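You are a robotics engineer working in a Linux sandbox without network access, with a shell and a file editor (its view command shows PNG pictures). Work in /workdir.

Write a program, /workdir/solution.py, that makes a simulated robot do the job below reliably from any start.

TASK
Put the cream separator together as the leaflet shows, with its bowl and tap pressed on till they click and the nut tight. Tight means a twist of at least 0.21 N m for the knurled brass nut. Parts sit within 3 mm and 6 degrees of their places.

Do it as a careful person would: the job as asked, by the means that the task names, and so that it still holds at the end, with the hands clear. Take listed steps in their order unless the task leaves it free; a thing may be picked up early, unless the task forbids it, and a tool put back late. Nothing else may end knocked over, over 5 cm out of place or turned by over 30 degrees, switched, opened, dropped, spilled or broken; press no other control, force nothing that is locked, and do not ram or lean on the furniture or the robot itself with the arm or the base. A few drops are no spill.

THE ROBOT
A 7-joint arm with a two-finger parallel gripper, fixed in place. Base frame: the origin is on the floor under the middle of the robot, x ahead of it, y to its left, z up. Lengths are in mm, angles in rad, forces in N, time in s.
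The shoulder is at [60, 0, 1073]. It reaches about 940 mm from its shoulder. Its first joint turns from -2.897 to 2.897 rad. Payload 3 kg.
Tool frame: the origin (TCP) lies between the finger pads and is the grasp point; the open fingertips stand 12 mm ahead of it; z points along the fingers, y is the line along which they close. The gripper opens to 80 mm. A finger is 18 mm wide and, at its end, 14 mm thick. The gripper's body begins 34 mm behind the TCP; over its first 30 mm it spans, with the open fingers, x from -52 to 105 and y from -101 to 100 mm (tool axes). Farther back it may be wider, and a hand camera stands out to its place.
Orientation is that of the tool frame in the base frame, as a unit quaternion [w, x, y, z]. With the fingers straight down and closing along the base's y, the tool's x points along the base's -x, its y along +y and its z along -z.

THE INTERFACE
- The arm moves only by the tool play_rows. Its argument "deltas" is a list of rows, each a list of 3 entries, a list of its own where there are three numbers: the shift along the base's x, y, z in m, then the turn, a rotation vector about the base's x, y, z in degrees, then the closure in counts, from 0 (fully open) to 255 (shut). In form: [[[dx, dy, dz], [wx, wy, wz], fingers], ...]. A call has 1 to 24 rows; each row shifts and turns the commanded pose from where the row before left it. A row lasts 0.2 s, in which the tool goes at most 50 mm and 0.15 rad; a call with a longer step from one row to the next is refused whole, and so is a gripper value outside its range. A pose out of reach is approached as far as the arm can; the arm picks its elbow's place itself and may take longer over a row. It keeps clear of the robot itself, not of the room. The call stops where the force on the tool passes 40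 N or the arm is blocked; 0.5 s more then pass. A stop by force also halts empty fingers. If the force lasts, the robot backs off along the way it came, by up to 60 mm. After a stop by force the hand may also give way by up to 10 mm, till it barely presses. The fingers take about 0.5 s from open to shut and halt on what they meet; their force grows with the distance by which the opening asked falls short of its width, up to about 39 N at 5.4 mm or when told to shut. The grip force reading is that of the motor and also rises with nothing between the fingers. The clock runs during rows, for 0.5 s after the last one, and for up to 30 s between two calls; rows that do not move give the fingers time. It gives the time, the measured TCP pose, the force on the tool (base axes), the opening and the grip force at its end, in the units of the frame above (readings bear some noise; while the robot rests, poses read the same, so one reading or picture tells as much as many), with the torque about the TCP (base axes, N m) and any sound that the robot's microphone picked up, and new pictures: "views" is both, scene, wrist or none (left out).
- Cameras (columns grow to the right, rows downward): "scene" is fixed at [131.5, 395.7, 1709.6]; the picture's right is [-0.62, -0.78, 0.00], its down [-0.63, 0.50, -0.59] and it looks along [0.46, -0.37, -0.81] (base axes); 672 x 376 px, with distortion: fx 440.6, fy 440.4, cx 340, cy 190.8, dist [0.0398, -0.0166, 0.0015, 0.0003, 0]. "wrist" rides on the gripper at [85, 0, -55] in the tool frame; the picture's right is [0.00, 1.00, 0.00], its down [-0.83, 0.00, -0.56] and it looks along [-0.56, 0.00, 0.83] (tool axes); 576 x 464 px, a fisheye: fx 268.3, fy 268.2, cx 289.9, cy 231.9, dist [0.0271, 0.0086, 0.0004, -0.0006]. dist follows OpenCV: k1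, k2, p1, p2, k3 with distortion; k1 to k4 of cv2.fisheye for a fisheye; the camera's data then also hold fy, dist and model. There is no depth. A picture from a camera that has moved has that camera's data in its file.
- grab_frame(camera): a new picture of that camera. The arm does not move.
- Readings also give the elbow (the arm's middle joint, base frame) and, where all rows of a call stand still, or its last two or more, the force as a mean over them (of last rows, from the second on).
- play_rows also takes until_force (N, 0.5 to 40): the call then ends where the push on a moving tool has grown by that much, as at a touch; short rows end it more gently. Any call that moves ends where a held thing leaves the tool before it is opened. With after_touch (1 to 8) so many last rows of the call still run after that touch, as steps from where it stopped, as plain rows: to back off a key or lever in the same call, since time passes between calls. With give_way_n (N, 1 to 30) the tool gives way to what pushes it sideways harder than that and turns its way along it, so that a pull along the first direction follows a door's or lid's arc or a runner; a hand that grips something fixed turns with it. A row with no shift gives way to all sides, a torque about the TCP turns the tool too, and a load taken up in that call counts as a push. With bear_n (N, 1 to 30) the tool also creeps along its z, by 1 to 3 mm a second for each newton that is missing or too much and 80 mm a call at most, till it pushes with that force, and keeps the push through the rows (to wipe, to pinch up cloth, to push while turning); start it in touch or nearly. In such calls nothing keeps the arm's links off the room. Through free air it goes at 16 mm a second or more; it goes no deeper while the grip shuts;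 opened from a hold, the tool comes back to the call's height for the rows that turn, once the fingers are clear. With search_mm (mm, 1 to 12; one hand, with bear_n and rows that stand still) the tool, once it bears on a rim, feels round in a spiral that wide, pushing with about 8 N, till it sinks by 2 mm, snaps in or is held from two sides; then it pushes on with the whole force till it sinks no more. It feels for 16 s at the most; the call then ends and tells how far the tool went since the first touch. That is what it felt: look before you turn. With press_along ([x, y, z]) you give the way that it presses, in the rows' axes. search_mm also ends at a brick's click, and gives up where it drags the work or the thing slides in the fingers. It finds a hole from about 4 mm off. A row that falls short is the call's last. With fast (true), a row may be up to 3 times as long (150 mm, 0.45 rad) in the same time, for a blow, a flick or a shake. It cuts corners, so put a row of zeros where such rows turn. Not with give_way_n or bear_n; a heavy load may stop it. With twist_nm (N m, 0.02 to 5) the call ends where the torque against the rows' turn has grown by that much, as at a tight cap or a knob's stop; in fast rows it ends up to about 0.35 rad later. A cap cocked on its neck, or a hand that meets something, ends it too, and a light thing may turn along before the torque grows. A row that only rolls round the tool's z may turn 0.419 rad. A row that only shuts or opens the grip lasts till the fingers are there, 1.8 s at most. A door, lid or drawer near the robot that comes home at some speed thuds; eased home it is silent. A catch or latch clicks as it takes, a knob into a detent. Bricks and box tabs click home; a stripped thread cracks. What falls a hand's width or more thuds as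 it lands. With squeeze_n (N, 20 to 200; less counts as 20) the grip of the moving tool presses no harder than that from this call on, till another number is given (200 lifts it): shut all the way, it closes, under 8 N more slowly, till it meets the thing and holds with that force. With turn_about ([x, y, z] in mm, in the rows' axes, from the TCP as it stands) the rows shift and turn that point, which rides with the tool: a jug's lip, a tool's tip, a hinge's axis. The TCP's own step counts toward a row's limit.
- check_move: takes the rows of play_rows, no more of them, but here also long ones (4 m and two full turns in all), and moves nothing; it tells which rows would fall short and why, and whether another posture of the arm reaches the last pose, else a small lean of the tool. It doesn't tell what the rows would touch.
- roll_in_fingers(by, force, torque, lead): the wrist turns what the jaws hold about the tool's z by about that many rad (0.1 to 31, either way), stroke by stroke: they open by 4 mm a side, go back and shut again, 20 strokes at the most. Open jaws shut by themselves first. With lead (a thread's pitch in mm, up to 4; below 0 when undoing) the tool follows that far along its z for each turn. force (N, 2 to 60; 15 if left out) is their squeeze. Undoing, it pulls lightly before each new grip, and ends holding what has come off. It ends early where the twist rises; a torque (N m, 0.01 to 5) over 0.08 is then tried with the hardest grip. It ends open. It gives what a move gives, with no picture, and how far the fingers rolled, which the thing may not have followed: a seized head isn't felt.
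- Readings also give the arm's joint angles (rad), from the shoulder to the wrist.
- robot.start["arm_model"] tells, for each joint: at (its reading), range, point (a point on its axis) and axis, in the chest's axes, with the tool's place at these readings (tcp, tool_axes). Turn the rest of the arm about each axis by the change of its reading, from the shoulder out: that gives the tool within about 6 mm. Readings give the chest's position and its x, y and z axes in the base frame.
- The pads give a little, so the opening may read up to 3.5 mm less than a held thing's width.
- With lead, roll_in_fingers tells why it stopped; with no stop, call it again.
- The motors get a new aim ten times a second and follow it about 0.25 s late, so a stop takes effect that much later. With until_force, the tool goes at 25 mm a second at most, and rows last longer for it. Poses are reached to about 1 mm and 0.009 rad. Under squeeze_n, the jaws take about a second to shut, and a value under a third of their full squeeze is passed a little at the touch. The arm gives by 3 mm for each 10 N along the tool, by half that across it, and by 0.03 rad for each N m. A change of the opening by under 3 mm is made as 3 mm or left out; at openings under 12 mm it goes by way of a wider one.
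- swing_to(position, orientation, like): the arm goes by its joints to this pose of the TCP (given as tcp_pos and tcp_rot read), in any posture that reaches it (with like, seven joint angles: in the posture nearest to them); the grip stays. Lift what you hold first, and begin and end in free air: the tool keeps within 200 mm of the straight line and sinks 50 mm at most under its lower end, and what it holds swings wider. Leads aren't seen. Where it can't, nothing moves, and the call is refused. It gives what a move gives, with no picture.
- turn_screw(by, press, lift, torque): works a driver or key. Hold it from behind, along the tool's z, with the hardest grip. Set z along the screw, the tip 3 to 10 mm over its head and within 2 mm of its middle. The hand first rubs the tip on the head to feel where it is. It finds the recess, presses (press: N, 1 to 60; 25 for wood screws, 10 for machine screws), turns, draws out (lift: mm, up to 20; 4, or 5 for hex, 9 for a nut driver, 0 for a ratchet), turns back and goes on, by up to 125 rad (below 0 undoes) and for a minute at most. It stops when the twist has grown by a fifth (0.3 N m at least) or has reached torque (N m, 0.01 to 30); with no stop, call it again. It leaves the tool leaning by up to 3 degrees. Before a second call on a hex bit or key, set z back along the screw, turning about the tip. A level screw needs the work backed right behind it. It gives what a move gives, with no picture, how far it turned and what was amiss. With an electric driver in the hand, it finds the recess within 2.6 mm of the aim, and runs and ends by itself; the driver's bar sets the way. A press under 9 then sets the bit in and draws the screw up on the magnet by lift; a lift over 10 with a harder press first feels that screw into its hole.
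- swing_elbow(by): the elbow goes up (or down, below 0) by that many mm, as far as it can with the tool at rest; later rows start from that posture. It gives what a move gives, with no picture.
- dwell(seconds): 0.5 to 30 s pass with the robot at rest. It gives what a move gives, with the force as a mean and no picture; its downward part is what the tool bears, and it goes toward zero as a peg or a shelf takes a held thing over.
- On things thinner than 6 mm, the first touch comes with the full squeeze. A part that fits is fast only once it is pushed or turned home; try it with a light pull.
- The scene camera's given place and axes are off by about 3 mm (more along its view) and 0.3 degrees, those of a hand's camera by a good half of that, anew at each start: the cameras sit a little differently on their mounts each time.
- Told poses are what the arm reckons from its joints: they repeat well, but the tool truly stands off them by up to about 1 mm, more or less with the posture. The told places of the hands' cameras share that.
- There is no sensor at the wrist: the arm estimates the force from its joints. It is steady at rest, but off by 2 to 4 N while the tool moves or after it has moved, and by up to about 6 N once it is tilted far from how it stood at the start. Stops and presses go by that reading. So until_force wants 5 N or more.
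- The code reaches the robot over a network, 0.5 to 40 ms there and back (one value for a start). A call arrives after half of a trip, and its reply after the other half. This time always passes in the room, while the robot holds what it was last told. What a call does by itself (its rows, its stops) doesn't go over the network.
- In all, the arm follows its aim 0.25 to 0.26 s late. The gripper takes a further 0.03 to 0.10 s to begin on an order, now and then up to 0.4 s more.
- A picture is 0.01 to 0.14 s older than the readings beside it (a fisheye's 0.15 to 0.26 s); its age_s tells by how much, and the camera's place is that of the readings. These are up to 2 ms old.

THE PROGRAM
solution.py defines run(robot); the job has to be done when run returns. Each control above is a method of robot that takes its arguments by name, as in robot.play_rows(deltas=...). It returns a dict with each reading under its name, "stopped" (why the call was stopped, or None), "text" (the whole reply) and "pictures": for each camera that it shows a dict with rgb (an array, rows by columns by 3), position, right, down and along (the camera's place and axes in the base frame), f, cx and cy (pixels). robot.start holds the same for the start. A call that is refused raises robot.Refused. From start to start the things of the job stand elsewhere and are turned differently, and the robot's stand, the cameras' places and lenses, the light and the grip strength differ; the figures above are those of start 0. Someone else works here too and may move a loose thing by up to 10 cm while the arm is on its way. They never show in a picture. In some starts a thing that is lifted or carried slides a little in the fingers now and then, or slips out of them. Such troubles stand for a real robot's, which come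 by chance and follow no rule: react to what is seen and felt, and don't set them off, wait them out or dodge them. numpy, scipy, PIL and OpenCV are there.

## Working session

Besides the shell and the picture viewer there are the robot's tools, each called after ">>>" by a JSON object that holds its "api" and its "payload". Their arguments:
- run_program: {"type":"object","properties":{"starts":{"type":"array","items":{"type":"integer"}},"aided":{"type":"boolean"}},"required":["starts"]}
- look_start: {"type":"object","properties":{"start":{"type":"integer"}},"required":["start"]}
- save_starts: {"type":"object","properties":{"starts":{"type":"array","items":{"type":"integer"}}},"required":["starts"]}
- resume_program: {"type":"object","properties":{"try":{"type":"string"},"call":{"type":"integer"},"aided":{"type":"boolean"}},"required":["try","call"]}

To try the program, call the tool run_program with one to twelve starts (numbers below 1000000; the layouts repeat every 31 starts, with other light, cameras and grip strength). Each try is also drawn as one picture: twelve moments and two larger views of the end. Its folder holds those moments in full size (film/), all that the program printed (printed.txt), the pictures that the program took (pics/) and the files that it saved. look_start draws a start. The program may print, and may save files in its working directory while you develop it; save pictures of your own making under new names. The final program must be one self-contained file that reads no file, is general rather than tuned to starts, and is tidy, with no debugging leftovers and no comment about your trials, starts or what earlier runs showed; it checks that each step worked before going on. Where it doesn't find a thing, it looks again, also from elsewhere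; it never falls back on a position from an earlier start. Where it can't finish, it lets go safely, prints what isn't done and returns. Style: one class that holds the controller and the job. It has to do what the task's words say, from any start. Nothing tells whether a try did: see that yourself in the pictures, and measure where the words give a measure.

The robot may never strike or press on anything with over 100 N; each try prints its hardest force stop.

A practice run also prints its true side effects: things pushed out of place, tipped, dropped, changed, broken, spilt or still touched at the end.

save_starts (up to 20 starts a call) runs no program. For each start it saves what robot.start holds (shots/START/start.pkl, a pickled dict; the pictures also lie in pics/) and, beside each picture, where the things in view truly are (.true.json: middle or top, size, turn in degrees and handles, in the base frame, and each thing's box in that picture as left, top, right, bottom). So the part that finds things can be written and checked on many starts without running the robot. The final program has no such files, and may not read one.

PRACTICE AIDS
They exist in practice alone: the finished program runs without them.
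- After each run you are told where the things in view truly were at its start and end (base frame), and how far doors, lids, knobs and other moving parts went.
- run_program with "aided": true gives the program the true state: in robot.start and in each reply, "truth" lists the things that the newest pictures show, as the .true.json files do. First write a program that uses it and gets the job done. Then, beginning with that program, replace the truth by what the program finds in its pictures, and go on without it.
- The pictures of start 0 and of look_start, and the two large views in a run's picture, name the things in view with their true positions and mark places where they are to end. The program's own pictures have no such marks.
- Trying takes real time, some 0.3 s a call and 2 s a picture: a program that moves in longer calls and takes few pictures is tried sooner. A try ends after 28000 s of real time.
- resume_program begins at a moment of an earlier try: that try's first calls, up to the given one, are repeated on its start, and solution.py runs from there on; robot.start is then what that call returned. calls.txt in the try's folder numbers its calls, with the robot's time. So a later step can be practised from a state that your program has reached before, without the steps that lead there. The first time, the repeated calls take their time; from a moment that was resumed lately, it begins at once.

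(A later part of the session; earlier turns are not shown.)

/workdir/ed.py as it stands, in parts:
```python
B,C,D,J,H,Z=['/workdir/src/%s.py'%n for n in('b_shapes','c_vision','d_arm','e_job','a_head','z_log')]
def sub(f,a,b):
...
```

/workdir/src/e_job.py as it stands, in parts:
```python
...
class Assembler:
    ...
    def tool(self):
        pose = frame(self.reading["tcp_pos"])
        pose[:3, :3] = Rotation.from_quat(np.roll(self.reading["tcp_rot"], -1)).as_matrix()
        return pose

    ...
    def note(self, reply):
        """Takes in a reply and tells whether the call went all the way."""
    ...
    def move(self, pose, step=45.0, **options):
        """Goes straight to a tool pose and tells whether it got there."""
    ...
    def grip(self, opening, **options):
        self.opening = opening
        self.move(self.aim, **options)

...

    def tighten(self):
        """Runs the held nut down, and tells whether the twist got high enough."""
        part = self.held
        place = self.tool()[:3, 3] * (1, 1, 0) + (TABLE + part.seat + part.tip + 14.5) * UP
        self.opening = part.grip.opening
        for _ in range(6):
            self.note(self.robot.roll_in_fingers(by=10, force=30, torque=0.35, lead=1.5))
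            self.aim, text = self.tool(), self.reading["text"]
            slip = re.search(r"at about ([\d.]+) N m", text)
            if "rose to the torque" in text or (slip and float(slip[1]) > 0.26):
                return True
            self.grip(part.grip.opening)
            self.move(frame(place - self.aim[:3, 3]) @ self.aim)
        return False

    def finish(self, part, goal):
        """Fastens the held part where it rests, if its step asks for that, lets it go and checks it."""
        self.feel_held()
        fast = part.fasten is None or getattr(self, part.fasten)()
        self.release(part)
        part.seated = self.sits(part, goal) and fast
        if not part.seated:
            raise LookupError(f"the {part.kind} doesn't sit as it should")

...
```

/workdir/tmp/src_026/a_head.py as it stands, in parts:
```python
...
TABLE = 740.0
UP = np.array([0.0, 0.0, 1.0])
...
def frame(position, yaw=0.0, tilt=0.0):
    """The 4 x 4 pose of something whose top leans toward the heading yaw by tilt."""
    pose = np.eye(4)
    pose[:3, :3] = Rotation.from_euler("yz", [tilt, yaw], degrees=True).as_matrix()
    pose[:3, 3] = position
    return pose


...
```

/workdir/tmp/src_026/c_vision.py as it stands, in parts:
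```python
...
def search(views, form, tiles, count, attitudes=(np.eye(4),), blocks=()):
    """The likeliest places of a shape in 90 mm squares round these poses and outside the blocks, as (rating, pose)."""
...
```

>>> {"api": "resume_program", "payload": {"try": "026_start16", "call": 196}}

```text
start 16: the program ran to its end; ended at 1815 s after 144 calls; force stops 0; side effects: none; picture: runs/028_start16/film.png
truly, at the start (base frame, mm): white cone disc middle [60.0, 578.0, 779.0], turned -29.0 degrees; white cone disc middle [140.0, 533.0, 779.0], turned -29.0 degrees; white cone disc middle [221.0, 488.0, 779.0], turned -29.0 degrees; white cone disc middle [105.0, 658.0, 779.0], turned -29.0 degrees; white cone disc middle [185.0, 613.0, 779.0], turned -29.0 degrees; red top disc middle [266.0, 568.0, 784.0], turned -29.0 degrees; separator bowl hood middle [432.0, 649.0, 769.0], turned 125.0 degrees; blue skim milk spout middle [410.0, 290.0, 753.0], turned 135.0 degrees; yellow cream spout middle [543.0, 156.0, 753.0], turned -162.0 degrees; white float chamber middle [298.0, 389.0, 763.0], turned 132.0 degrees; orange float middle [559.0, 518.0, 751.0], turned 65.0 degrees; separator milk tank middle [664.0, 334.0, 785.0], turned -46.0 degrees; separator bowl base middle [343.0, 795.0, 777.0], turned 152.0 degrees; knurled brass nut middle [280.0, 733.0, 746.0], turned 162.0 degrees; black milk tap middle [210.0, 856.0, 794.0], turned -46.0 degrees; disc holder middle [163.0, 573.0, 768.0], turned -29.0 degrees
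truly, at the end (base frame, mm): separator bowl hood middle [410.0, 481.0, 878.0], turned 60.0 degrees; blue skim milk spout middle [410.0, 290.0, 753.0], turned 135.0 degrees; yellow cream spout middle [543.0, 156.0, 753.0], turned -162.0 degrees; white float chamber middle [298.0, 389.0, 763.0], turned 132.0 degrees; orange float middle [559.0, 518.0, 751.0], turned 65.0 degrees; separator milk tank middle [664.0, 334.0, 785.0], turned -46.0 degrees; separator bowl base middle [410.0, 481.0, 881.0], turned -9.0 degrees; knurled brass nut middle [410.0, 481.0, 913.0], turned -142.0 degrees; cream separator crank middle [489.0, 560.0, 777.0], turned to 0.0 degrees (shut 0.0, open 360.0); disc holder middle [163.0, 573.0, 768.0], turned -29.0 degrees; cream separator leaflet middle [665.0, 675.0, 873.0], turned -45.0 degrees
truly, parts that move: cream separator crank turns from 0 (shut) to 360 (open) degrees: 0 at the start, 0 to 0 on the way, 0 at the end
first fingers rolled: 7.784 | strokes: 5 stopped: ROSE
30 0.35 2.5 q-1.6  2.583 | strokes: 3 stopped: ROSE
30 0.35 2.8 q-2.6  2.967 | strokes: 3 stopped: ROSE
30 0.35 3.1 q-0.7  3.351 | strokes: 4 stopped: ROSE
30 0.35 3.4 q-1.7  3.107 | strokes: 3 stopped: ROSE
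30 0.35 3.7 q-2.7  3.805 | strokes: 3 stopped: ROSE
30 0.35 4.0 q-0.8  3.997 | strokes: 4 stopped: ROSE
30 0.35 4.3 q-1.8  3.91 | strokes: 4 stopped: ROSE
30 0.35 4.6 q-2.1  4.765 | strokes: 4 stopped: ROSE
30 0.35 4.9 q-3.1  4.712 | strokes: 3 stopped: ROSE
30 0.35 5.2 q-1.2  5.236 | strokes: 4 stopped: ROSE
30 0.35 5.5 q-2.2  5.393 | strokes: 4 stopped: ROSE
30 0.35 5.8 q-3.2  5.986 | strokes: 4 stopped: ROSE
30 0.35 6.1 q-1.3  5.707 | strokes: 4 stopped: ROSE
30 0.35 6.4 q-2.2  6.301 | strokes: 4 stopped: ROSE
30 0.35 6.7 q-3.2  6.615 | strokes: 4 stopped: ROSE
30 0.35 7.0 q-1.4  7.208 | strokes: 5 stopped: ROSE
30 0.35 7.3 q-2.4  6.929 | strokes: 4 stopped: ROSE
30 0.35 7.6 q-3.4  7.505 | strokes: 4 stopped: ROSE
30 0.35 7.9 q-1.5  7.837 | strokes: 5 stopped: ROSE
already tight 20 fingers rolled: 3.072 | strokes: 4 stopped: ROSE
already tight 30 fingers rolled: 0.035 | strokes: 2 stopped: ROSE
already tight 30 fingers rolled: 0.0 | strokes: 2 stopped: ROSE
fingers rolled: -2.985 | strokes: 3
0.5 fingers rolled: 2.985 | strokes: 4 stopped: ROSE
fingers rolled: -3.002 | strokes: 4
0.8 fingers rolled: 5.166 | strokes: 4 stopped: it turns too hard, or the strokes slip, at about 0.62 N m
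fingers rolled: -3.002 | strokes: 3
1.5 fingers rolled: 10.001 | strokes: 6
```

```bash
cd /workdir && python3 - <<'E'
import sys; sys.path.insert(0,'/workdir')
from ed import *
s=open(J).read()
a=s.index('    def tighten(self):'); b=s.index('    def finish(self')
new='''    def tighten(self):
        """Runs the held nut down, and tells whether the twist got high enough."""
        part = self.held
        place = self.tool()[:3, 3] * (1, 1, 0) + (TABLE + part.seat + part.tip + 14.5) * UP
        self.opening = part.grip.opening
        for _ in range(6):
            self.note(self.robot.roll_in_fingers(by=10, force=30, torque=0.35, lead=1.5))
            self.aim, text = self.tool(), self.reading["text"]
            slip = re.search(r"at about ([\\d.]+) N m", text)
            if "rose to the torque" in text or (slip and float(slip[1]) > 0.26):
                return True
            self.grip(part.grip.opening)
            self.move(frame(place - self.aim[:3, 3]) @ self.aim)
        return False

'''
open(J,'w').write(s[:a]+new+s[b:])
E
python3 build.py && cat src/a_head.py src/b_shapes.py
```

```text
1462 lines
"""Puts the cream separator together.

The hand camera is calibrated on the stand, and all parts are found by matching their
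known shapes to the pictures. Each part is then looked at from close by, picked up with
a grasp that keeps the whole arm clear, measured in the fingers, set down by touch and
checked in a picture. Lengths are in mm and forces in N; tool angles are in degrees.
"""
import re
from itertools import product
from types import SimpleNamespace

import cv2
import numpy as np
from scipy.spatial.distance import cdist
from scipy.spatial.transform import Rotation

TABLE = 740.0
UP = np.array([0.0, 0.0, 1.0])
HAND = 210                           # from the wrist to the TCP
STRETCHED = 0.6                      # the elbow's angle (rad) at which the reach ends
WRIST_REACH = (275, 706)             # handy distances of the wrist from the shoulder
SWIVELS = (0, -0.5, 0.5, -1.0, 1.0)  # angles (rad) of the third joint that are tried
BLOCKED = 1000                       # from this cost on a pose isn't clear


# ---------------------------------------------------------------- geometry

def unit(v):
    return v / (np.linalg.norm(v, axis=-1, keepdims=True) + 1e-12)


def heading(degrees):
    a = np.radians(degrees)
    return np.stack([np.cos(a), np.sin(a), 0 * a], -1)


def wrap(degrees):
    return (degrees + 180) % 360 - 180


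def frame(position, yaw=0.0, tilt=0.0):
    """The 4 x 4 pose of something whose top leans toward the heading yaw by tilt."""
    pose = np.eye(4)
    pose[:3, :3] = Rotation.from_euler("yz", [tilt, yaw], degrees=True).as_matrix()
    pose[:3, 3] = position
    return pose


def placed(pose, points):
    return points @ pose[:3, :3].T + pose[:3, 3]


def raised(pose, height):
    return frame(height * UP) @ pose


def turned(pose, step):
    """The pose turned about its own z in steps of so many degrees."""
    return np.array([pose @ frame(0 * UP, yaw) for yaw in range(0, 360, step)])


def yaw_of(pose):
    return np.degrees(np.arctan2(pose[1, 0], pose[0, 0]))


def across_of(pose):
    """The heading that lies square to a pose's y axis."""
    return np.degrees(np.arctan2(-pose[0, 1], pose[1, 1]))


def tilt_of(pose):
    return np.degrees(np.arccos(np.clip(pose[2, 2], -1, 1)))


def circle(r, z, count):
    return r * heading(np.arange(count) * 360 / count) + z * UP


# ---------------------------------------------------------------- shapes

# Hues as log(R/G) and log(G/B), less those of the table's wood, and how far they may be off.
HUES = {
    "wood": (0.0, 0.0, 0.09), "plain": (-0.14, -0.15, 0.1), "red": (0.75, 0.0, 0.35),
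    "blue": (-0.62, -0.6, 0.35), "yellow": (0.02, 0.75, 0.35), "orange": (0.38, 0.4, 0.22),
    "brass": (0.07, 0.4, 0.25), "black": (-0.08, -0.1, 0.2),
}


def shape(hue, body, rings, patches, sides=(), lines=(), spots=(), channel=(), stands_at=0.0, sunk=-1.0, rim=0,
          rests=(), beneath=()):
    """A solid of revolution about z, with (r, z) counted from the middle of its foot.

    body is its section, rings are the circles that show as edges, patches the circles
    that show its hue and sides the stretches of the section that give an outline.
    lines and spots are the straight edges and coloured points of what isn't round,
    and channel the coloured points of a spout's channel, which runs along x.
    A part waits stands_at above the table, hidden in a holder up to sunk. The upper half of
    a bowl is a bare rim of that thickness. Fallen over, a part lies at one of the tilts in
    rests and may show the rings beneath it.
    """
    section = np.zeros((640, 320), np.uint8)
    if body:
        cv2.fillPoly(section, [np.round(2 * np.array(body)).astype(np.int32)], 1)
    radius, height = np.max([(0, 0), *body], 0)
    return SimpleNamespace(
        hue=hue, body=body, section=section, rings=rings, sides=sides, lines=np.array(lines, float),
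        spots=np.vstack([circle(r, z, 6) for r, z in patches] + list(spots)),
        channel=np.array(channel, float).reshape(-1, 3), stands_at=stands_at, sunk=sunk, rim=rim, rests=rests, beneath=beneath,
        radius=radius, height=height, reach=max(radius, height / 2, *(x for x, _, _ in channel)) + 8)


def middle_of(form, pose):
    return placed(pose, form.height / 2 * UP)


def skin(form, pose):
    """Points on the surface of a shape."""
    return placed(pose, np.vstack([circle(r, z, 24) for r, z in form.body] + [form.channel]))


def resting(form, yaw, tilt, spin=0.0):
    """The pose of a shape that touches the plane z = 0 with its middle over the origin."""
    pose, (r, z) = frame(0 * UP, yaw, tilt) @ frame(0 * UP, spin), np.transpose(form.body)
    pose[:2, 3] = -middle_of(form, pose)[:2]
    pose[2, 3] = (r * np.hypot(*pose[2, :2]) - z * pose[2, 2]).max()
    return pose


def settled(form, pose, overturned=False):
    """The resting pose on the table that is nearest to this one, or to its reverse."""
    axis = -pose[:3, 2] if overturned else pose[:3, 2]
    options = [frame((*middle_of(form, pose)[:2], TABLE)) @ resting(form, across_of(pose), side * tilt)
               for tilt in (0, *form.rests) for side in (1, -1)]
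    return max(options, key=lambda option: option[:3, 2] @ axis)


def outline(*corners):
    return [(corners[i - 1], corners[i]) for i in range(len(corners))]


def spout_shape(hue, hole, length):
    return shape(
        hue, [(hole, 22), (56, 8), (56, 0), (60, 6), (60, 26), (57, 26), (57, 11), (hole, 24.5)],
        [(60, 25.7), (57, 25.6), (hole + 0.5, 24.3)], [(48, 15), (hole + 6, 22)],
        lines=[[(66, y, 20), (length - 4, y, 20)] for y in (-10.5, 10.5)],
        channel=[(x, y, 17) for x in (80, 90, 100, 110) for y in (-7, 0, 7)], rests=[180],
        beneath=[(54.5, 1), (60, 8), (54.5, 8.5), (hole + 0.5, 22)])


SHAPES = {
    "leaflet": shape(
        "plain", [], [], [], lines=outline((0, -207, 2), (0, 207, 2), (138, 207, 270), (138, -207, 270)),
        spots=[(138 * t, y, 270 * t) for t in (0.03, 0.3, 0.6, 0.97) for y in np.linspace(-200, 200, 7)]),
    "can": shape(
        "plain", [(0, 0), (62, 0), (62, 150), (40, 185), (45, 215), (0, 215)], [(62, 0), (45, 215)],
        [(45, 170), (20, 215)], sides=[[(62, 10), (62, 140)], [(60, 153), (42, 182)]]),
    "stand": shape(
        "red", [(0, 0), (44, 0), (32, 60), (50, 96), (60, 127), (57, 127), (49.5, 99.5), (0, 99.5)],
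        [(60, 127), (57.1, 127.2), (49.3, 99.2)], [(58.5, 127), (35, 99.5), (38, 70), (55, 6)],
        lines=outline((65, 75, 4), (-65, 75, 4), (-65, -75, 4), (65, -75, 4))
        + [[(100, y, 23), (165, y, 23)] for y in (-11, 11)]),
    "base": shape(
        "plain", [(6.5, 0), (37, 0), (37, 6), (30, 7), (11, 24.5), (7.5, 25), (7.5, 72.5), (6.3, 74), (0, 74), (0, 6)],
        [(37, 0), (37, 5.8), (31, 6.75), (28.75, 6.75), (11, 24.5), (7.6, 24.3), (7.5, 72.5), (6.3, 74)],
        [(35, 6), (26, 11), (16, 20), (3, 60), (3, 68), (3, 74)], sides=[[(7.5, 28), (7.5, 70)]],
        rests=[114], beneath=[(6.3, 0), (5.1, 1.5)]),
    "white disc": shape(
        "plain", [(0, 0), (29, 0), (29, 2), (11.5, 21), (0, 21)],
        [(29, 0), (29, 2.3), (11.5, 21), (8.3, 21)], [(26, 5), (20, 12), (14, 18)],
        sides=[[(27, 4.2), (13, 19.4)]], stands_at=29),
    "red disc": shape(
        "red", [(0, 0), (29, 0), (29, 2), (11.5, 20), (11.5, 30), (0, 30)],
        [(29, 0), (29, 2.3), (11.5, 20), (11.5, 30), (8.3, 30)], [(26, 5), (20, 12), (14, 18)],
        sides=[[(27, 4.2), (13, 19.4)]], stands_at=29),
    "hood": shape(
        "plain", [(32.5, 0), (35, 0), (35, 26.6), (15.5, 46), (15.5, 58), (0, 58), (0, 44), (13, 44), (32.5, 25)],
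        [(35, 0), (35, 26.6), (15.5, 46), (15.5, 58), (8, 58)], [(30, 31), (21, 40), (12, 58)],
        sides=[[(35, 2), (35, 25)], [(15.5, 48), (15.5, 56)]], rests=[90, 122, 180], beneath=[(32.5, 0), (32.3, 24.5)]),
    "nut": shape(
        "brass", [(9.4, 0), (13.7, 0), (13.7, 12), (8.1, 12), (8.1, 1.5)], [(13.8, 0), (13.8, 12), (8, 12)], [(11, 12)],
        sides=[[(13.8, 2), (13.8, 10)]], rests=[90, 180], beneath=[(9.4, 0), (8.1, 1.5)]),
    "blue spout": spout_shape("blue", 29, 117),
    "yellow spout": spout_shape("yellow", 18, 130),
    "chamber": shape(
        "plain", [(0, 0), (56, 0), (60, 6), (60, 46), (57, 46), (57, 22), (29, 22), (29, 32.4), (26, 32.4), (26, 22), (0, 22)],
        [(60, 46), (57, 46), (29, 32.4), (26, 32.4)], [(58.5, 46), (43, 22), (15, 22)]),
    "float": shape(
        "orange", [(0, 0), (24, 0), (24, 7.2), (6, 9.5), (6, 21), (0, 22)],
        [(24.3, 3), (23.75, 7.25), (6, 9.5), (6, 19.75)], [(20, 8), (11, 9)], rests=[142]),
    "tank": shape(
        "plain", [(0, 0), (58, 0), (60, 8), (92, 37), (98, 91), (94, 91), (88.4, 38), (58, 9.8), (10.5, 9.8), (10.5, 25.7), (0, 25.7)],
        [(100, 91), (94, 91), (88.4, 37.7), (58.2, 9.8), (8.4, 25.7)], [(96, 91), (73, 25), (35, 11)], rim=10),
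    "tap": shape(
        "black", [(0, 0), (6.8, 0), (6.8, 21), (3.5, 22), (3.5, 89), (11, 90), (11, 105), (8, 108), (0, 108)],
        [(6.8, 1), (10.8, 90), (10.8, 104.7), (8, 107.7)], [(4, 108), (8, 96), (0, 70), (0, 45)],
        sides=[[(6.8, 3), (6.8, 20)], [(3.5, 26), (3.5, 84)], [(10.8, 91), (10.8, 103)]], sunk=22, rests=[87]),
}


def step(kind, seat, entry, tip, opening, width, slant, rests=None, on=None, turn=None, fasten=None,
         wall=0.0, roll=0.0, knob=False, squeeze=200, fallen=(0, 0, 0)):
    """One step of the leaflet; heights are those of the part's foot above the table.

    The part is lined up at entry with the one that it goes on (else with the stand), is
    lowered till it rests and ends at seat, turned by turn from the crank if that matters.
    The fingertips take it tip above its foot, pitched by up to slant: across its middle, where
    it is width wide, or by its wall at that radius, rolled to the wall's slope.
    fallen gives the x, z and width of the spot by which it is taken once it has fallen over.
    """
    form, (x, z, girth) = SHAPES[kind], fallen
    grips = (SimpleNamespace(spot=None, opening=opening, width=width, wall=wall, knob=knob, slant=slant, rise=form.height - tip + 35),
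             SimpleNamespace(spot=(x, 0, z), opening=min(girth + 18, 80), width=girth, wall=0, knob=False, slant=54, rise=60))
    return SimpleNamespace(
        kind=kind, form=form, seat=seat, entry=entry, rests=rests or seat, on=on, turn=turn, fasten=fasten, tip=tip,
        roll=roll, squeeze=squeeze, grips=grips, grip=grips[0], pose=None, holder=[], failed=[], dropped=False, seated=False)


def locate(part, pose):
    """Notes where a loose part is, and with that how it is gripped."""
    part.pose, part.grip = pose, part.grips[int(tilt_of(pose) > 45)]


def leaflet_steps():
    disc = dict(entry=186, rests=144, tip=-6, opening=74, width=57.5, slant=24, squeeze=20)
    spout = dict(opening=9, width=2, slant=12, wall=59, fallen=(92, 17, 22))
    return [
        step("base", seat=104, entry=126, rests=105, tip=48, opening=32, width=15.5, slant=48, fasten="press_home",
             fallen=(0, 48, 15.5)),
        *(step("white disc", seat=110.2 + 3.9 * i, **disc) for i in range(5)),
        step("red disc", seat=129.8, **disc),
        step("hood", seat=109, entry=186, tip=47.5, opening=46, width=29, slant=48, fallen=(0, 13, 69)),
        step("nut", seat=166.4, entry=186, rests=175.3, tip=1.5, opening=42, width=26, slant=48, fasten="tighten",
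             fallen=(0, 6, 26)),
        step("blue spout", seat=122, entry=140, tip=20, turn=125, **spout),
        step("yellow spout", seat=142, entry=168, tip=18, turn=-125, **spout),
        step("chamber", seat=162, entry=188, tip=23.4, opening=66, width=57.5, slant=24),
        step("float", seat=184, entry=204, tip=12.5, opening=18, width=11, slant=48, on="chamber", knob=True, fallen=(0, 4, 47)),
        step("tank", seat=202, entry=220, tip=60.5, opening=30, width=3, slant=24, wall=93.5, roll=6),
        step("tap", seat=211.8, entry=236, rests=213, tip=86, opening=38, width=21, slant=60, on="tank", fasten="press_home",
             fallen=(0, 98, 21)),
    ]


# Places to survey the table from: degrees round from the stand, mm short of it, and the hand's turn.
LOOKOUTS = [(32, 120, 0), (-30, 100, 0), (0, 150, 0), (0, 0, 180), (25, 0, 150), (-25, 0, -100), (50, 100, 30)]
```

```bash
cd /workdir && cat src/c_vision.py
```

```text
# ---------------------------------------------------------------- pictures

def project(view, points):
    offsets = (points - view.position).astype(np.float32)
    x, y, z = (view.axes.astype(np.float32) @ offsets.reshape(-1, 3).T).reshape(3, *offsets.shape[:-1])
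    k = view.dist
    if view.fisheye:
        r = np.sqrt(x * x + y * y) + 1e-6
        angle = np.arctan2(r, z)
        s = angle * angle
        scale = angle * (1 + s * (k[0] + s * (k[1] + s * (k[2] + s * k[3])))) / r
        u, v = x * scale, y * scale
    else:
        x, y = (np.clip(c / np.maximum(z, 1), -1.2, 1.2) for c in (x, y))
        s = x * x + y * y
        scale = 1 + s * (k[0] + s * (k[1] + s * k[4]))
        u = x * scale + 2 * k[2] * x * y + k[3] * (s + 2 * x * x)
        v = y * scale + k[2] * (s + 2 * y * y) + 2 * k[3] * x * y
    return np.stack([u * view.fx + view.cx, v * view.fy + view.cy], -1)


def sample(image, pixels, method=cv2.INTER_LINEAR):
    flat = pixels.reshape(-1, 2).astype(np.float32)
    padded = np.pad(flat, ((0, 1024 - len(flat) % 1024), (0, 0))).reshape(-1, 1024, 2)
    values = cv2.remap(image, padded, None, method).reshape(-1, *image.shape[2:])
    return values[:len(flat)].reshape(pixels.shape[:-1] + image.shape[2:])


def make_view(picture):
    """A picture with its camera, its colour gradients and its hues."""
    rgb = picture["rgb"].astype(np.float32)
    smooth = cv2.GaussianBlur(rgb, (0, 0), 0.7)
    level = cv2.GaussianBlur(rgb.mean(2), (0, 0), 6)[..., None] + 15
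    gx, gy = (cv2.Sobel(smooth, cv2.CV_32F, *d, ksize=1) / (2 * level) for d in ((1, 0), (0, 1)))
    xx, yy, xy = (gx * gx).sum(2), (gy * gy).sum(2), (gx * gy).sum(2)
    log = np.log(smooth + 8)
    return SimpleNamespace(
        position=np.array(picture["position"], float),
        axes=np.array([picture["right"], picture["down"], picture["along"]], float),
        fx=float(picture["f"]), fy=float(picture["fy"]), cx=float(picture["cx"]), cy=float(picture["cy"]),
        dist=[float(k) for k in picture["dist"]], fisheye=picture["model"] == "fisheye", gx=gx, gy=gy,
        grain=np.dstack([xx - yy, 2 * xy]) / (xx + yy + 0.045 ** 2)[..., None],
        colour=np.dstack([log[..., 0] - log[..., 1], log[..., 1] - log[..., 2], log[..., 1]]),
        clear=np.ones(rgb.shape[:2], np.float32), wood=None, wide=True)


def remount(view, change):
    """Shifts (mm) and turns (rad) a view's camera along and about its own axes."""
    view.position = view.position + change[:3] @ view.axes
    view.axes = Rotation.from_rotvec(change[3:]).as_matrix().T @ view.axes


def mask_hand(view, tool, opening):
    """Marks the pixels that the hand or the lens's rim takes up."""
    rows, columns = np.indices(view.clear.shape)
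    view.clear[np.hypot(columns - view.cx, rows - view.cy) > 1.12 * view.fx] = 0
    edge = project(view, placed(tool, np.array([(23, y, -33) for y in np.linspace(-130, 130, 27)])))
    outlines = [np.vstack([edge, [(edge[-1, 0], 999), (edge[0, 0], 999)]])]
    for side in (-1, 1):
        for low, high in (((13, 0, 14), (-10, 0, 16)), ((-10, 4, 17), (-36, 6, 30))):
            corners = [(x, side * (opening / 2 + y), z) for z, *ys in (low, high) for y in ys for x in (-10.5, 10.5)]
            outlines.append(cv2.convexHull(project(view, placed(tool, np.array(corners))).astype(np.float32)))
    for outline in outlines:
        cv2.fillPoly(view.clear, [outline.round().astype(np.int32)], 0)


def wood_colour(view, around):
    """The table's colour: the commonest one near a place on it."""
    points = np.concatenate([circle(r, 0, 90) for r in range(90, 260, 8)]) + (*around[:2], TABLE)
    pixels = project(view, points)
    colours = sample(view.colour, pixels)[sample(view.clear, pixels) > 0.99]
    wood = np.median(colours, 0)
    for _ in range(4):
        wood = np.median(colours[np.argsort(np.abs(colours - wood) @ (1, 1, 0.15))[:len(colours) // 2]], 0)
    return wood


def likeness(view, hue, points):
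    """How well the picture has that hue at these points (0 to 1), and whether it shows them."""
    pixels = project(view, points)
    colour = sample(view.colour, pixels) - view.wood
    a, b, tolerance = HUES[hue]
    like = np.clip(2 - 2 * np.hypot(colour[..., 0] - a, colour[..., 1] - b) / tolerance * 0.75, 0, 1)
    dark = np.clip((-0.45 - colour[..., 2]) / 0.3, 0, 1)
    if hue == "black":
        like = like * dark
    shown = sample(view.clear, pixels) > 0.99
    return like * shown, shown


def in_sight(form, points, eye):
    """Which points of a shape its own body doesn't hide from the eye (all in its frame)."""
    way = points[:, None] + unit(eye - points)[:, None] * np.arange(3, 2.2 * form.radius + form.height + 4, 1.5)[:, None]
    r = np.minimum(2 * np.hypot(way[..., 0], way[..., 1]) + 1.5, 319).astype(int)
    z = np.minimum(2 * way[..., 2] + 1.5, 639).astype(int)
    return ~((z > 1) & (form.section[np.maximum(z, 0), r] > 0)).any(1)


def edge_points(form, pose, eye, spacing=3.0, above=-1.0):
    """Points on the edges that a shape shows to the eye, and the edges' directions there."""
    eye = placed(np.linalg.inv(pose), eye)
    points, tangents = [], []
    for r, z in (*form.rings, *(form.beneath if eye[2] < 0 else ())):
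        points.append(circle(r, z, int(np.clip(2 * np.pi * r / spacing, 48 / spacing, 192 / spacing))))
        tangents.append(np.cross(UP, points[-1]) / r)
    lines = list(form.lines)
    for (r0, z0), (r1, z1) in form.sides:
        cosine = (r0 + (r1 - r0) / (z1 - z0) * (eye[2] - z0)) / (np.hypot(*eye[:2]) + 1e-9)
        if abs(cosine) < 0.9:
            for sign in (-1, 1):
                out = heading(np.degrees(np.arctan2(eye[1], eye[0]) + sign * np.arccos(cosine)))
                lines.append((r0 * out + z0 * UP, r1 * out + z1 * UP))
    for a, b in lines:
        points.append(np.linspace(a, b, int(np.clip(np.linalg.norm(b - a) / spacing, 2, 72 / spacing))))
        tangents.append(np.tile(unit(b - a), (len(points[-1]), 1)))
    points, tangents = np.concatenate(points), np.concatenate(tangents)
    keep = in_sight(form, points, eye) & (points[:, 2] >= above)
    return placed(pose, points[keep]), tangents[keep] @ pose[:3, :3].T


def edge_normals(view, points, tangents):
    pixels = project(view, points)
    along = unit(project(view, points + 0.1 * tangents) - pixels)
    return pixels, np.stack([along[..., 1], -along[..., 0]], -1)


def agreement(view, pixels, normals):
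    """Near 1 where the picture has an edge with that normal, near 0 on plain ground."""
    grain = sample(view.grain, pixels)
    nx, ny = normals[..., 0], normals[..., 1]
    return grain[..., 0] * (nx * nx - ny * ny) + grain[..., 1] * 2 * nx * ny


def edge_match(view, form, pose, shifts, spacing, above):
    points, tangents = edge_points(form, pose, view.position, spacing, above)
    pixels, normals = project(view, points + shifts[:, None]), edge_normals(view, points, tangents)[1]
    shown = sample(view.clear, pixels) > 0.99
    return (agreement(view, pixels, normals) * shown).sum(1) / np.maximum(shown.sum(1), 0.6 * len(points) + 1)


def hue_match(view, form, pose, shifts):
    like, shown = likeness(view, form.hue, placed(pose, form.spots) + shifts[:, None])
    return like.sum(1) / np.maximum(shown.sum(1), 0.6 * len(form.spots))


def rating(views, form, pose, shifts=np.zeros((1, 3)), spacing=3.0, above=-1.0):
    """How well the best two views show the shape (0 to 1), for each shift of its pose.

    Hues count only in wide views; close to the hand its shadow spoils the pale ones.
    """
    ratings = [np.maximum(edge_match(view, form, pose, shifts, spacing, above), 0)
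               * (np.minimum(0.1 + 1.5 * hue_match(view, form, pose, shifts), 1) if view.wide else 1)
               for view in views]
    return np.sort(ratings, 0)[-2:].mean(0)


def channel_turn(views, form, pose):
    """The turn (degrees) that puts a spout's channel where its hue shows, and how well it does there."""
    points = np.array([placed(option, form.channel) for option in turned(pose, 2)])
    likes = np.sort([likeness(view, form.hue, points)[0].mean(1) for view in views], 0)[-2:].mean(0)
    likes = np.mean([np.roll(likes, shift) for shift in range(-3, 4)], 0)
    return wrap(2.0 * likes.argmax()), likes.max()


def search(views, form, tiles, count, attitudes=(np.eye(4),), blocks=()):
    """The likeliest places of a shape in 90 mm squares round these poses and outside the blocks, as (rating, pose)."""
    cells, within = (np.stack(np.meshgrid(steps, steps, [0]), -1).reshape(-1, 3)
                     for steps in (np.arange(-40.5, 45, 9), np.array([-3.0, 0, 3])))
    found = []
    for tile, attitude in product(tiles, attitudes):
        pose, free = tile @ attitude, distances(placed(tile, cells) + 10 * UP, blocks) > 0
        hues = np.sort([hue_match(view, form, pose, cells @ tile[:3, :3].T) for view in views], 0)[-2:].mean(0)
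        shifts = (cells[free & (hues > 0.3)][:, None] + within).reshape(-1, 3) @ tile[:3, :3].T
        if len(shifts):
            ratings = rating(views, form, pose, shifts, 8, hidden_up_to(form, pose))
            for _ in range(2):
                shift = shifts[ratings.argmax()]
                found.append((ratings.max(), frame(shift) @ pose))
                ratings[np.linalg.norm(shifts - shift, axis=1) < 25] = 0
    return distinct(sorted(found, key=lambda entry: -entry[0])[:200], 20)[:count]


def hidden_up_to(form, pose):
    return form.sunk if tilt_of(pose) < 45 else -1


def distinct(found, apart):
    """The (rating, pose) pairs, best first, without those that lie close to a better one."""
    kept = []
    for entry in sorted(found, key=lambda entry: -entry[0]):
        if all(np.linalg.norm((entry[1] - other[1])[:2, 3]) > apart for other in kept):
            kept.append(entry)
    return kept


def fit(views, form, pose, spread, basis=None, above=-1.0, mount_spread=(0,) * 6):
    """Fits a shape to the edges in the views.

    spread says how far the pose may be off along (mm) and about (degrees) the axes of
    basis. With mount_spread the camera's seat is fitted too, and the views are corrected.
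    Returns the rating, the pose and the camera's correction.
    """
    basis = frame(pose[:3, 3]) if basis is None else basis
    axes, pivot = basis[:3, :3], basis[:3, 3]
    spread = np.r_[spread, mount_spread] * np.tile([1, 1, 1] + [np.pi / 180] * 3, 2)
    random, moved = np.random.default_rng(0), np.zeros(12)
    for reach in (30, 8, 2, 1.5, 1.5):
        offsets = np.linspace(-reach, reach, 121 if reach > 2 else 17)
        slopes, profiles = [], []
        for view in views:
            points, tangents = edge_points(form, pose, view.position, above=above)
            pixels, normals = edge_normals(view, points, tangents)
            across = pixels[:, None] + offsets[:, None] * normals[:, None]
            shown = sample(view.clear, across) > 0.99
            pull = np.stack([((project(view, points + 0.1 * e) - pixels) * normals).sum(1) for e in np.eye(3)], 1) / 0.1
            slopes.append(np.hstack([pull @ axes, np.cross(points - pivot, pull) @ axes, -pull @ view.axes.T,
                                     -np.cross(points - view.position, pull) @ view.axes.T]) * spread)
            if reach > 2:
                profiles.append(agreement(view, across, normals[:, None]) * shown)
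            else:
                gx, gy = (sample(g, across, cv2.INTER_CUBIC) for g in (view.gx, view.gy))
                strength = np.linalg.norm(gx * normals[:, None, :1] + gy * normals[:, None, 1:], axis=2)
                profiles.append(strength * shown.all(1, keepdims=True))
        slopes, profiles = np.concatenate(slopes), np.concatenate(profiles)
        if len(slopes) < 12:
            break
        step = (best_draw(slopes, profiles, reach, moved, random) if reach > 2
                else least_squares_step(slopes, profiles, offsets, moved))
        moved += step
        step = step * spread
        change = np.eye(4)
        change[:3, :3] = Rotation.from_rotvec(axes @ step[3:6]).as_matrix()
        change[:3, 3] = pivot + axes @ step[:3] - change[:3, :3] @ pivot
        pose, pivot = change @ pose, pivot + axes @ step[:3]
        for view in views:
            remount(view, step[6:])
    return rating(views, form, pose, above=above)[0], pose, (moved * spread)[6:]


def best_draw(slopes, profiles, reach, moved, random):
    """The step that brings most edge points onto edges, from ever narrower random draws."""
    skip = len(slopes) // 300 + 1
    slopes, profiles = slopes[::skip], np.pad(profiles[::skip], ((0, 0), (1, 1)))
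    width = 1.0 if reach > 10 else 0.3
    draws = np.vstack([np.zeros(12), width * random.standard_normal((2500, 12))])
    for _ in range(5):
        index = np.clip(draws @ slopes.T * (60 / reach) + 61.5, 0, 122).astype(int)
        score = profiles[np.arange(len(slopes)), index].mean(1) - 0.002 * ((draws + moved) ** 2).sum(1)
        best = draws[np.argsort(-score)[:25]]
        width *= 0.5
        draws = np.vstack([best, np.repeat(best, 30, 0) + width * random.standard_normal((750, 12))])
    return best[0]


def least_squares_step(slopes, profiles, offsets, moved):
    """The step that puts the edge points on the nearest peaks of contrast."""
    rows = np.arange(len(profiles))
    before, here, after = profiles[:, :-2], profiles[:, 1:-1], profiles[:, 2:]
    peaks = (here > before) & (here >= after) & (here > 0.02)
    i = (peaks * here * np.exp(-0.5 * (offsets[1:-1] / 1.5) ** 2)).argmax(1)
    a, b, c = before[rows, i], here[rows, i], after[rows, i]
    gaps = offsets[i + 1] + (offsets[1] - offsets[0]) * 0.5 * (a - c) / np.minimum(a - 2 * b + c, -1e-9)
    trust, step = peaks[rows, i] * np.minimum(b / 0.12, 1), np.zeros(12)
    gaps = np.where(trust > 0, gaps, 0)
    for _ in range(5):
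        weighted = slopes.T * (trust / (1 + ((gaps - slopes @ step) / 0.5) ** 2))
        step = np.linalg.solve(weighted @ slopes + np.eye(12), weighted @ gaps - moved)
    return step


def red_column(view):
    """Where a red thing of the stand's height and width is on the table, and how well it matches."""
    hue = view.colour[..., 0] - np.median(view.colour[..., 0])
    red = np.clip((hue - 0.27) / 0.25, 0, 1) * (np.abs(view.colour[..., 1] - np.median(view.colour[..., 1])) < 0.3)
    ground = np.stack(np.meshgrid(np.arange(0, 900, 4.0), np.arange(-800, 800, 4.0), [TABLE]), -1)[:, :, 0]
    spread, match = np.hypot(*np.meshgrid(*[np.arange(-80, 81, 4)] * 2)), 0
    for radius, height in ((65, 6), (40, 70), (60, 127)):
        disc = (spread < radius) / (spread < radius).sum()
        match += cv2.filter2D(sample(red.astype(np.float32), project(view, ground + height * UP)), -1, disc) / 3
    match *= np.linalg.norm(ground[..., :2], axis=2) < 860
    return match.max(), ground.reshape(-1, 3)[match.argmax()]


def refit(views, form, pose, play=3.0):
    """The rating and pose of a part that rests near this pose."""
    spread = (play, play, 0, 0, 0, 1.5 * play * (abs(pose[2, 2]) < 0.9))
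    match, pose, _ = fit(views, form, pose, spread, frame(middle_of(form, pose)), hidden_up_to(form, pose))
    if len(form.channel):
        turn, like = channel_turn(views, form, pose)
        match, pose, _ = fit(views, form, pose @ frame(0 * UP, turn), (1, 1, 0, 0, 0, 2))
        match *= min(like / 0.25, 1)
    return match, pose


def look_for(views, form, stand, count, tilt, blocks):
    """The likeliest poses of a part at that tilt anywhere on the free table, as (rating, pose)."""
    tiles = [stand @ frame((ahead, left, form.stands_at)) for ahead in range(-230, 300, 90) for left in range(-630, 631, 90)]
    attitudes = [resting(form, yaw, tilt) for yaw in range(0, 360, int(600 / form.height) if tilt % 180 else 360)]
    return [refit(views, form, pose) for _, pose in search(views, form, tiles, count, attitudes, blocks)]


def find_leaflet(views, stand):
    shifts = np.array([stand[:3, :3] @ (ahead, left, 0) for ahead in range(-70, 71, 5) for left in range(-180, 181, 6)])
    poses = [stand @ frame((200, 0, 0), yaw) for yaw in range(-16, 17, 2)]
    ratings = np.array([rating(views, SHAPES["leaflet"], pose, shifts, 6) for pose in poses])
    i, j = np.unravel_index(ratings.argmax(), ratings.shape)
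    return frame(shifts[j]) @ poses[i]


def wood_at(views, points):
    """Whether some view shows bare wood at these points of the table."""
    return np.max([likeness(view, "wood", points)[0] for view in views], 0) > 0.5
```

```bash
cd /workdir && cat src/d_arm.py
```

```text
# ---------------------------------------------------------------- arm and room

def tool_pose(position, yaw, pitch=0.0, roll=0.0):
    """Fingers down, closing across the heading yaw; pitch tips them forward and roll to the left."""
    pose = frame(position, yaw)
    pose[:3, :3] = pose[:3, :3] @ Rotation.from_euler("xy", [roll, -pitch], degrees=True).as_matrix() * [-1, 1, -1]
    return pose


def make_arm(start):
    model, chest = start["arm_model"], np.array(start["chest position"])
    tool = frame(chest + model["tcp"])
    tool[:3, :3] = Rotation.from_matrix(np.transpose(model["tool_axes"])).as_matrix()
    limits = np.array(model["range"])
    limits[5, 0] = -0.15  # farther back the wrist flips over
    return SimpleNamespace(rest=np.array(model["at"]), limits=limits, tool=tool,
                           points=chest + model["point"], axes=unit(np.array(model["axis"])))


def forward(arm, joints):
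    """The tool's poses and the joints' points and axes, for rows of joint angles."""
    chain = np.tile(np.eye(4), (len(joints), 1, 1))
    link, points, axes = chain.copy(), [], []
    for point, axis, angles in zip(arm.points, arm.axes, (joints - arm.rest).T):
        points.append(chain[:, :3, :3] @ point + chain[:, :3, 3])
        axes.append(chain[:, :3, :3] @ axis)
        link[:, :3, :3] = Rotation.from_rotvec(angles[:, None] * axis).as_matrix()
        link[:, :3, 3] = point - link[:, :3, :3] @ point
        chain = chain @ link
    return chain @ arm.tool, np.stack(points, 1), np.stack(axes, 1)


def nudged(arm, joints, poses, locked=[]):
    """The joint angles after a step of least motion toward these tool poses, and whether they were there already."""
    tools, points, axes = forward(arm, joints)
    errors = np.hstack([(poses - tools)[:, :3, 3] / 500, np.cross(tools[:, :3, :3], poses[:, :3, :3], axis=1).sum(2) / 2])
    slopes = np.concatenate([np.cross(axes, tools[:, None, :3, 3] - points) / 500, axes], 2)
    slopes[:, locked] = 0
    steps = slopes @ np.linalg.solve(slopes.transpose(0, 2, 1) @ slopes + 1e-3 * np.eye(6), errors[..., None])
    joints = joints + np.clip(steps[..., 0], -0.3, 0.3)
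    joints[:, 3] = np.maximum(joints[:, 3], STRETCHED)
    return joints, np.abs(errors).max(1) < 2e-3


def room_left(arm, joints):
    """How far (rad) rows of joint angles are from their limits."""
    return np.minimum(np.minimum(joints - arm.limits[:, 0], arm.limits[:, 1] - joints).min(1), joints[:, 3] - STRETCHED)


def postures(arm, poses, swivels):
    """Joint angles for these tool poses with the third joint at swivels, and the room left."""
    out = poses[:, :3, 3] - arm.points[0]
    bearings, yaws = np.arctan2(out[:, 1], out[:, 0]), np.arctan2(-poses[:, 1, 0], -poses[:, 0, 0])
    joints, middle = np.tile([0, 0.4, 0, 1.9, 0, 0.9, 0], (len(poses), 1)), arm.limits[6].mean()
    joints[:, 0], joints[:, 2] = bearings - 0.7 * swivels, swivels
    joints[:, 6] = middle + np.radians(wrap(np.degrees(bearings - yaws - middle)))
    for _ in range(20):
        joints, there = nudged(arm, joints, poses, [2])
    return joints, np.where(there, room_left(arm, joints), -1)


def glide(arm, joints, poses):
    """Rows of joint angles along straight moves to these tool poses, and the least room on the way."""
    ways, path = poses - forward(arm, joints)[0], [joints]
    for left in (*np.linspace(1, 0, 13)[1:], 0, 0):
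        joints, there = nudged(arm, joints, poses - left * ways)
        path.append(joints)
    return np.array(path), np.where(there, np.min([room_left(arm, joints) for joints in path], 0), -1)


def rising(arm, joints, heights, righted=False):
    """Glides up by these heights, drawing the tool in or out as far as the wrist's reach needs.

    If righted, the fingers come to point straight down on the way.
    """
    tools, points, _ = forward(arm, joints)
    out = points[:, 4] - arm.points[0] + np.outer(heights, UP)
    if righted:
        out += HAND * (tools[:, :3, 2] + UP)
        tools = np.array([tool_pose(tool[:3, 3], across_of(tool)) for tool in tools])
    flat = np.hypot(out[:, 0], out[:, 1])
    near, far = (np.sqrt(np.maximum(reach ** 2 - out[:, 2] ** 2, 0)) for reach in WRIST_REACH)
    tools[:, :3, 3] += unit(out * (1, 1, 0)) * (np.clip(flat, near, far) - flat)[:, None] + np.outer(heights, UP)
    return glide(arm, joints, tools)


def hand_balls():
    """Balls (x, y, z, radius) round the gripper's body and the camera, in the tool frame."""
    return np.array(
        [(0, y, -56, 24) for y in np.linspace(-80, 80, 9)] + [(0, y, -75, 32) for y in np.linspace(-72, 72, 7)]
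        + [(-33, 0, -55, 23), (-33, 0, -78, 23), (95, 0, -66, 26), (55, 0, -85, 22), (0, 0, -125, 46)]
        + [(x, -56, -130, 30) for x in (-12, 12)], float)


def finger_balls(opening):
    """Balls round the fingers, with small ones at the corners of their tips."""
    balls = [(x, y, 10, 2) for x in (-7.5, 7.5) for y in (2, 12.5)] + [(0, 7, 3, 8), (0, 9, -10, 10), (0, 14, -25, 13)]
    return np.array([(x, side * (opening / 2 + y), z, r) for side in (-1, 1) for x, y, z, r in balls])


def part_balls(form, pose):
    """Balls round a part."""
    r = min(form.radius, form.height / 2, 15)
    points = [circle(form.radius - r, z, int(form.radius / 5)) for z in np.linspace(r, form.height - r, 3)]
    points = placed(pose, np.vstack(points + [form.channel]))
    return np.c_[points, np.full(len(points), r)]


def block(pose, low, high, corner=0.0, wall=np.inf):
    """An obstacle: a box between two corners in the frame pose, with its upright edges rounded and walls that thick."""
    low, high = np.array(low, float), np.array(high, float)
    return SimpleNamespace(inverse=np.linalg.inv(pose @ frame((low + high) / 2)), half=(high - low) / 2, corner=corner, wall=wall)


def post(pose, radius, height, wall=np.inf):
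    return block(pose, (-radius, -radius, 0), (radius, radius, height), radius, wall)


TABLETOP = post(np.eye(4), 2000, TABLE)


def stand_blocks(stand):
    """The blocks of the stand and those of its crank."""
    handle = stand @ tool_pose((86, 0, 23), 0, 90)
    return ([block(stand, (-65, -75, 0), (65, 75, 6)), post(stand, 46, 85), post(raised(stand, 85), 60, 42)],
            [block(stand, (55, -12, 10), (88, 12, 92)), post(handle, 11, 82)])


def part_blocks(form, pose):
    if form.rim:
        return [post(pose, form.radius, form.height / 2), post(pose, form.radius, form.height, form.rim)]
    blocks = [post(pose, form.radius, form.height)]
    if len(form.lines):
        blocks.append(block(pose, (0, -12, 0), (form.lines[..., 0].max() + 4, 12, form.height)))
    return blocks


def distances(points, blocks):
    """How far each point lies outside the nearest block."""
    nearest = np.full(points.shape[:-1], 500.0)
    for one in blocks:
        x, y, z = np.moveaxis(np.abs(placed(one.inverse, points)) - one.half + (one.corner, one.corner, 0), -1, 0)
        flat = np.hypot(np.maximum(x, 0), np.maximum(y, 0)) + np.minimum(np.maximum(x, y), 0) - one.corner
        flat = np.maximum(flat, -flat - one.wall)
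        solid = np.hypot(np.maximum(flat, 0), np.maximum(z, 0)) + np.minimum(np.maximum(flat, z), 0)
        nearest = np.minimum(nearest, solid)
    return nearest


def ball_gaps(poses, balls, blocks):
    """The gap between the blocks and balls that ride with these poses."""
    centres = balls[:, :3] @ poses[:, :3, :3].transpose(0, 2, 1) + poses[:, None, :3, 3]
    return (distances(centres, blocks) - balls[:, 3]).min(1)


def clearances(arm, joints, blocks):
    """For rows of joint angles, the gap round the forearm and the hand that is left beyond a safety margin."""
    tools, points, axes = forward(arm, joints)
    links = np.array([(260, 0, 60), (320, 0, 60), (384, 0, 60), (60, 85, 40), (120, 85, 40), (180, 85, 40),
                      (0, 85, 55), (0, 0, 58)])
    centres = np.concatenate([points[:, 4:5] - links[:, :1] * axes[:, 4:5] + links[:, 1:2] * axes[:, 5:6], points[:, 6:]], 1)
    blocks = blocks + [TABLETOP]
    return np.minimum((distances(centres, blocks) - np.r_[links[:, 2], 50]).min(1) - 12, ball_gaps(tools, hand_balls(), blocks) - 6)


def gap_costs(gaps):
    """What it costs to come that close; up to 8 mm of the safety margin may be used."""
    return np.maximum(20 - gaps, 0) ** 2 / 15 + 20 * np.maximum(-gaps, 0) + BLOCKED * (gaps < -8)


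def best_postures(arm, poses, blocks, rise=0.0):
    """The best joint angles for each tool pose, and their cost, with that of the way up by rise and out."""
    swivels = np.repeat(SWIVELS, len(poses))
    poses = np.tile(poses, (len(SWIVELS), 1, 1))
    joints, room = postures(arm, poses, swivels)
    gaps = np.full(len(poses), -99.0)
    gaps[room > 0] = clearances(arm, joints[room > 0], blocks)
    free = gaps > -8
    if free.any():
        up, up_room = glide(arm, joints[free], raised(poses[free], rise))
        out, out_room = rising(arm, up[-1], np.full(free.sum(), 160))
        room[free] = np.minimum(up_room, out_room + 0.05)
        gaps[free] = np.min([clearances(arm, stage, blocks) for stage in (*up[::7], *out[3:12:3])], 0)
    costs = (8 * np.abs(swivels) + 5 * np.abs(joints[:, 4]) + 40 * np.maximum(0.4 - room, 0)
             + 600 * np.maximum(0.1 - room, 0) + BLOCKED * (room < 0.015) + gap_costs(gaps)).reshape(len(SWIVELS), -1)
    best, index = costs.argmin(0), np.arange(costs.shape[1])
    return joints.reshape(len(SWIVELS), -1, 7)[best, index], costs[best, index]


def route(arm, start, end, blocks, tips):
    """The lowest clear way from one posture to another, as the two postures between which the arm swings.

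    tips are the balls round the fingers and what they hold.
    """
    def gaps(a, b, count):
        path = np.linspace(a, b, count)
        return np.minimum(clearances(arm, path, blocks), ball_gaps(forward(arm, path)[0], tips, blocks + [TABLETOP]))

    def lack(a, b, count, margin):
        return np.maximum(margin - gaps(a, b, count), 0).sum()

    if not lack(start, end, 60, 50):
        return start, end
    ends = np.array([start, end])
    options, near, lows = [], np.minimum(gaps(start, end, 2) - 1, 15), forward(arm, ends)[0][:, 2, 3]
    for height, righted in product(np.arange(min(lows.max(), 1290), 1300, 30), (False, True)):
        path, room = rising(arm, ends, height - lows, righted)
        first, last = path[-1]
        options.append((lack(start, first, 12, near[0]) + lack(first, last, 50, 30) + lack(last, end, 12, near[1])
                        + BLOCKED * (room < 0).sum(), first, last))
        if not options[-1][0]:
            break
    return min(options, key=lambda option: option[0])[1:]


def grasps(part, ways):
    """The tool poses that take an upright part, and how awkward they are, for rows of yaw, pitch, side and lean.

    The side (-1, 0 or 1) is that of the wall; a small knob can be taken off the pads' middle to that side.
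    """
    grip, (yaws, pitches, sides, leans) = part.grip, ways.T
    outs, slants = heading(yaws - 90 * sides), np.radians(np.abs(pitches))
    places = (part.pose[:3, 3] + grip.wall * outs + 6 * grip.knob * sides[:, None] * heading(yaws)
              - 0.15 * leans[:, None] * heading(yaws + 90)
              + (part.tip + 12 * np.cos(slants) + 10 * np.sin(slants) + (0.22 if grip.knob else -0.1) * np.abs(leans))[:, None] * UP)
    poses = np.array([tool_pose(*row) for row in zip(places, yaws, pitches, sides * part.roll + leans)])
    costs = (np.abs(pitches) + 30 * (pitches != 0) * (grip.slant < 36) + BLOCKED * (np.abs(pitches) > grip.slant)
             + 30 * grip.knob * np.abs(sides) + 12 * np.abs(leans))
    if part.kind == "tank":
        costs += 50 * (outs @ part.pose[:3, 3] > 0)
    if part.turn is not None:
        costs += BLOCKED * (outs @ part.pose[:3, 0] > 0.87)
    return poses, costs


def fallen_grasps(part, ways):
    """The same for a part that has fallen over; the yaws count from the way it lies."""
    yaws, pitches, slants = ways[:, 0], ways[:, 1], np.radians(np.abs(ways[:, 1]))
    spot = placed(part.pose, np.array(part.grip.spot))
    poses = np.array([tool_pose(spot, across_of(part.pose) + yaw, pitch) for yaw, pitch in zip(yaws, pitches)]) @ frame(-5 * UP)
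    poses[:, 2, 3] = np.maximum(poses[:, 2, 3], TABLE + 1.5 + 12 * np.cos(slants) + 10 * np.sin(slants))
    gaps = np.array([(cdist(placed(pose, hand_balls()[:, :3]), skin(part.form, part.pose)).min(1) - hand_balls()[:, 3]).min()
                     for pose in poses])
    askew = np.abs(np.sin(np.radians(yaws))) * (tilt_of(part.pose) < 170 or part.turn is not None)
    return poses, gap_costs(4 * gaps - 6) + BLOCKED * (5 * askew ** 2 + (np.abs(pitches) > part.grip.slant))


def landing(form, hold):
    """How a held part is best stood on the table with the hand clear, and how far (degrees) it is tipped then.

    A part that can't stand by itself is laid down.
    """
    tilts, spin = np.arange(-180, 180, 3), 90 - np.degrees(np.arctan2(hold[1, 1], hold[1, 0]))
    poses = np.array([resting(form, 0, tilt, spin) for tilt in tilts])
    tools = raised(poses @ np.linalg.inv(hold), TABLE)
    heights, slopes = tools[:, 2, 3] - TABLE, -tools[:, 2, 2]
    clear = (ball_gaps(tools, hand_balls(), [TABLETOP]) > 6) & (heights > 4) & (slopes > 0) & (heights + HAND * slopes > 100)
    misses = np.abs(np.abs(tilts) - (form.rests[0] if form.sunk > 0 else 0)) + BLOCKED * ~clear
    return poses[misses.argmin()], misses.min()


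def squared(hold):
    """The pose of a round part in the fingers, once the pads have set it straight between them."""
    turn = np.eye(4)
    turn[:3, :3] = Rotation.from_rotvec(np.cross(hold[:3, 2], unit(hold[:3, 2] * (1, 0, 1)))).as_matrix()
    return turn @ hold
```

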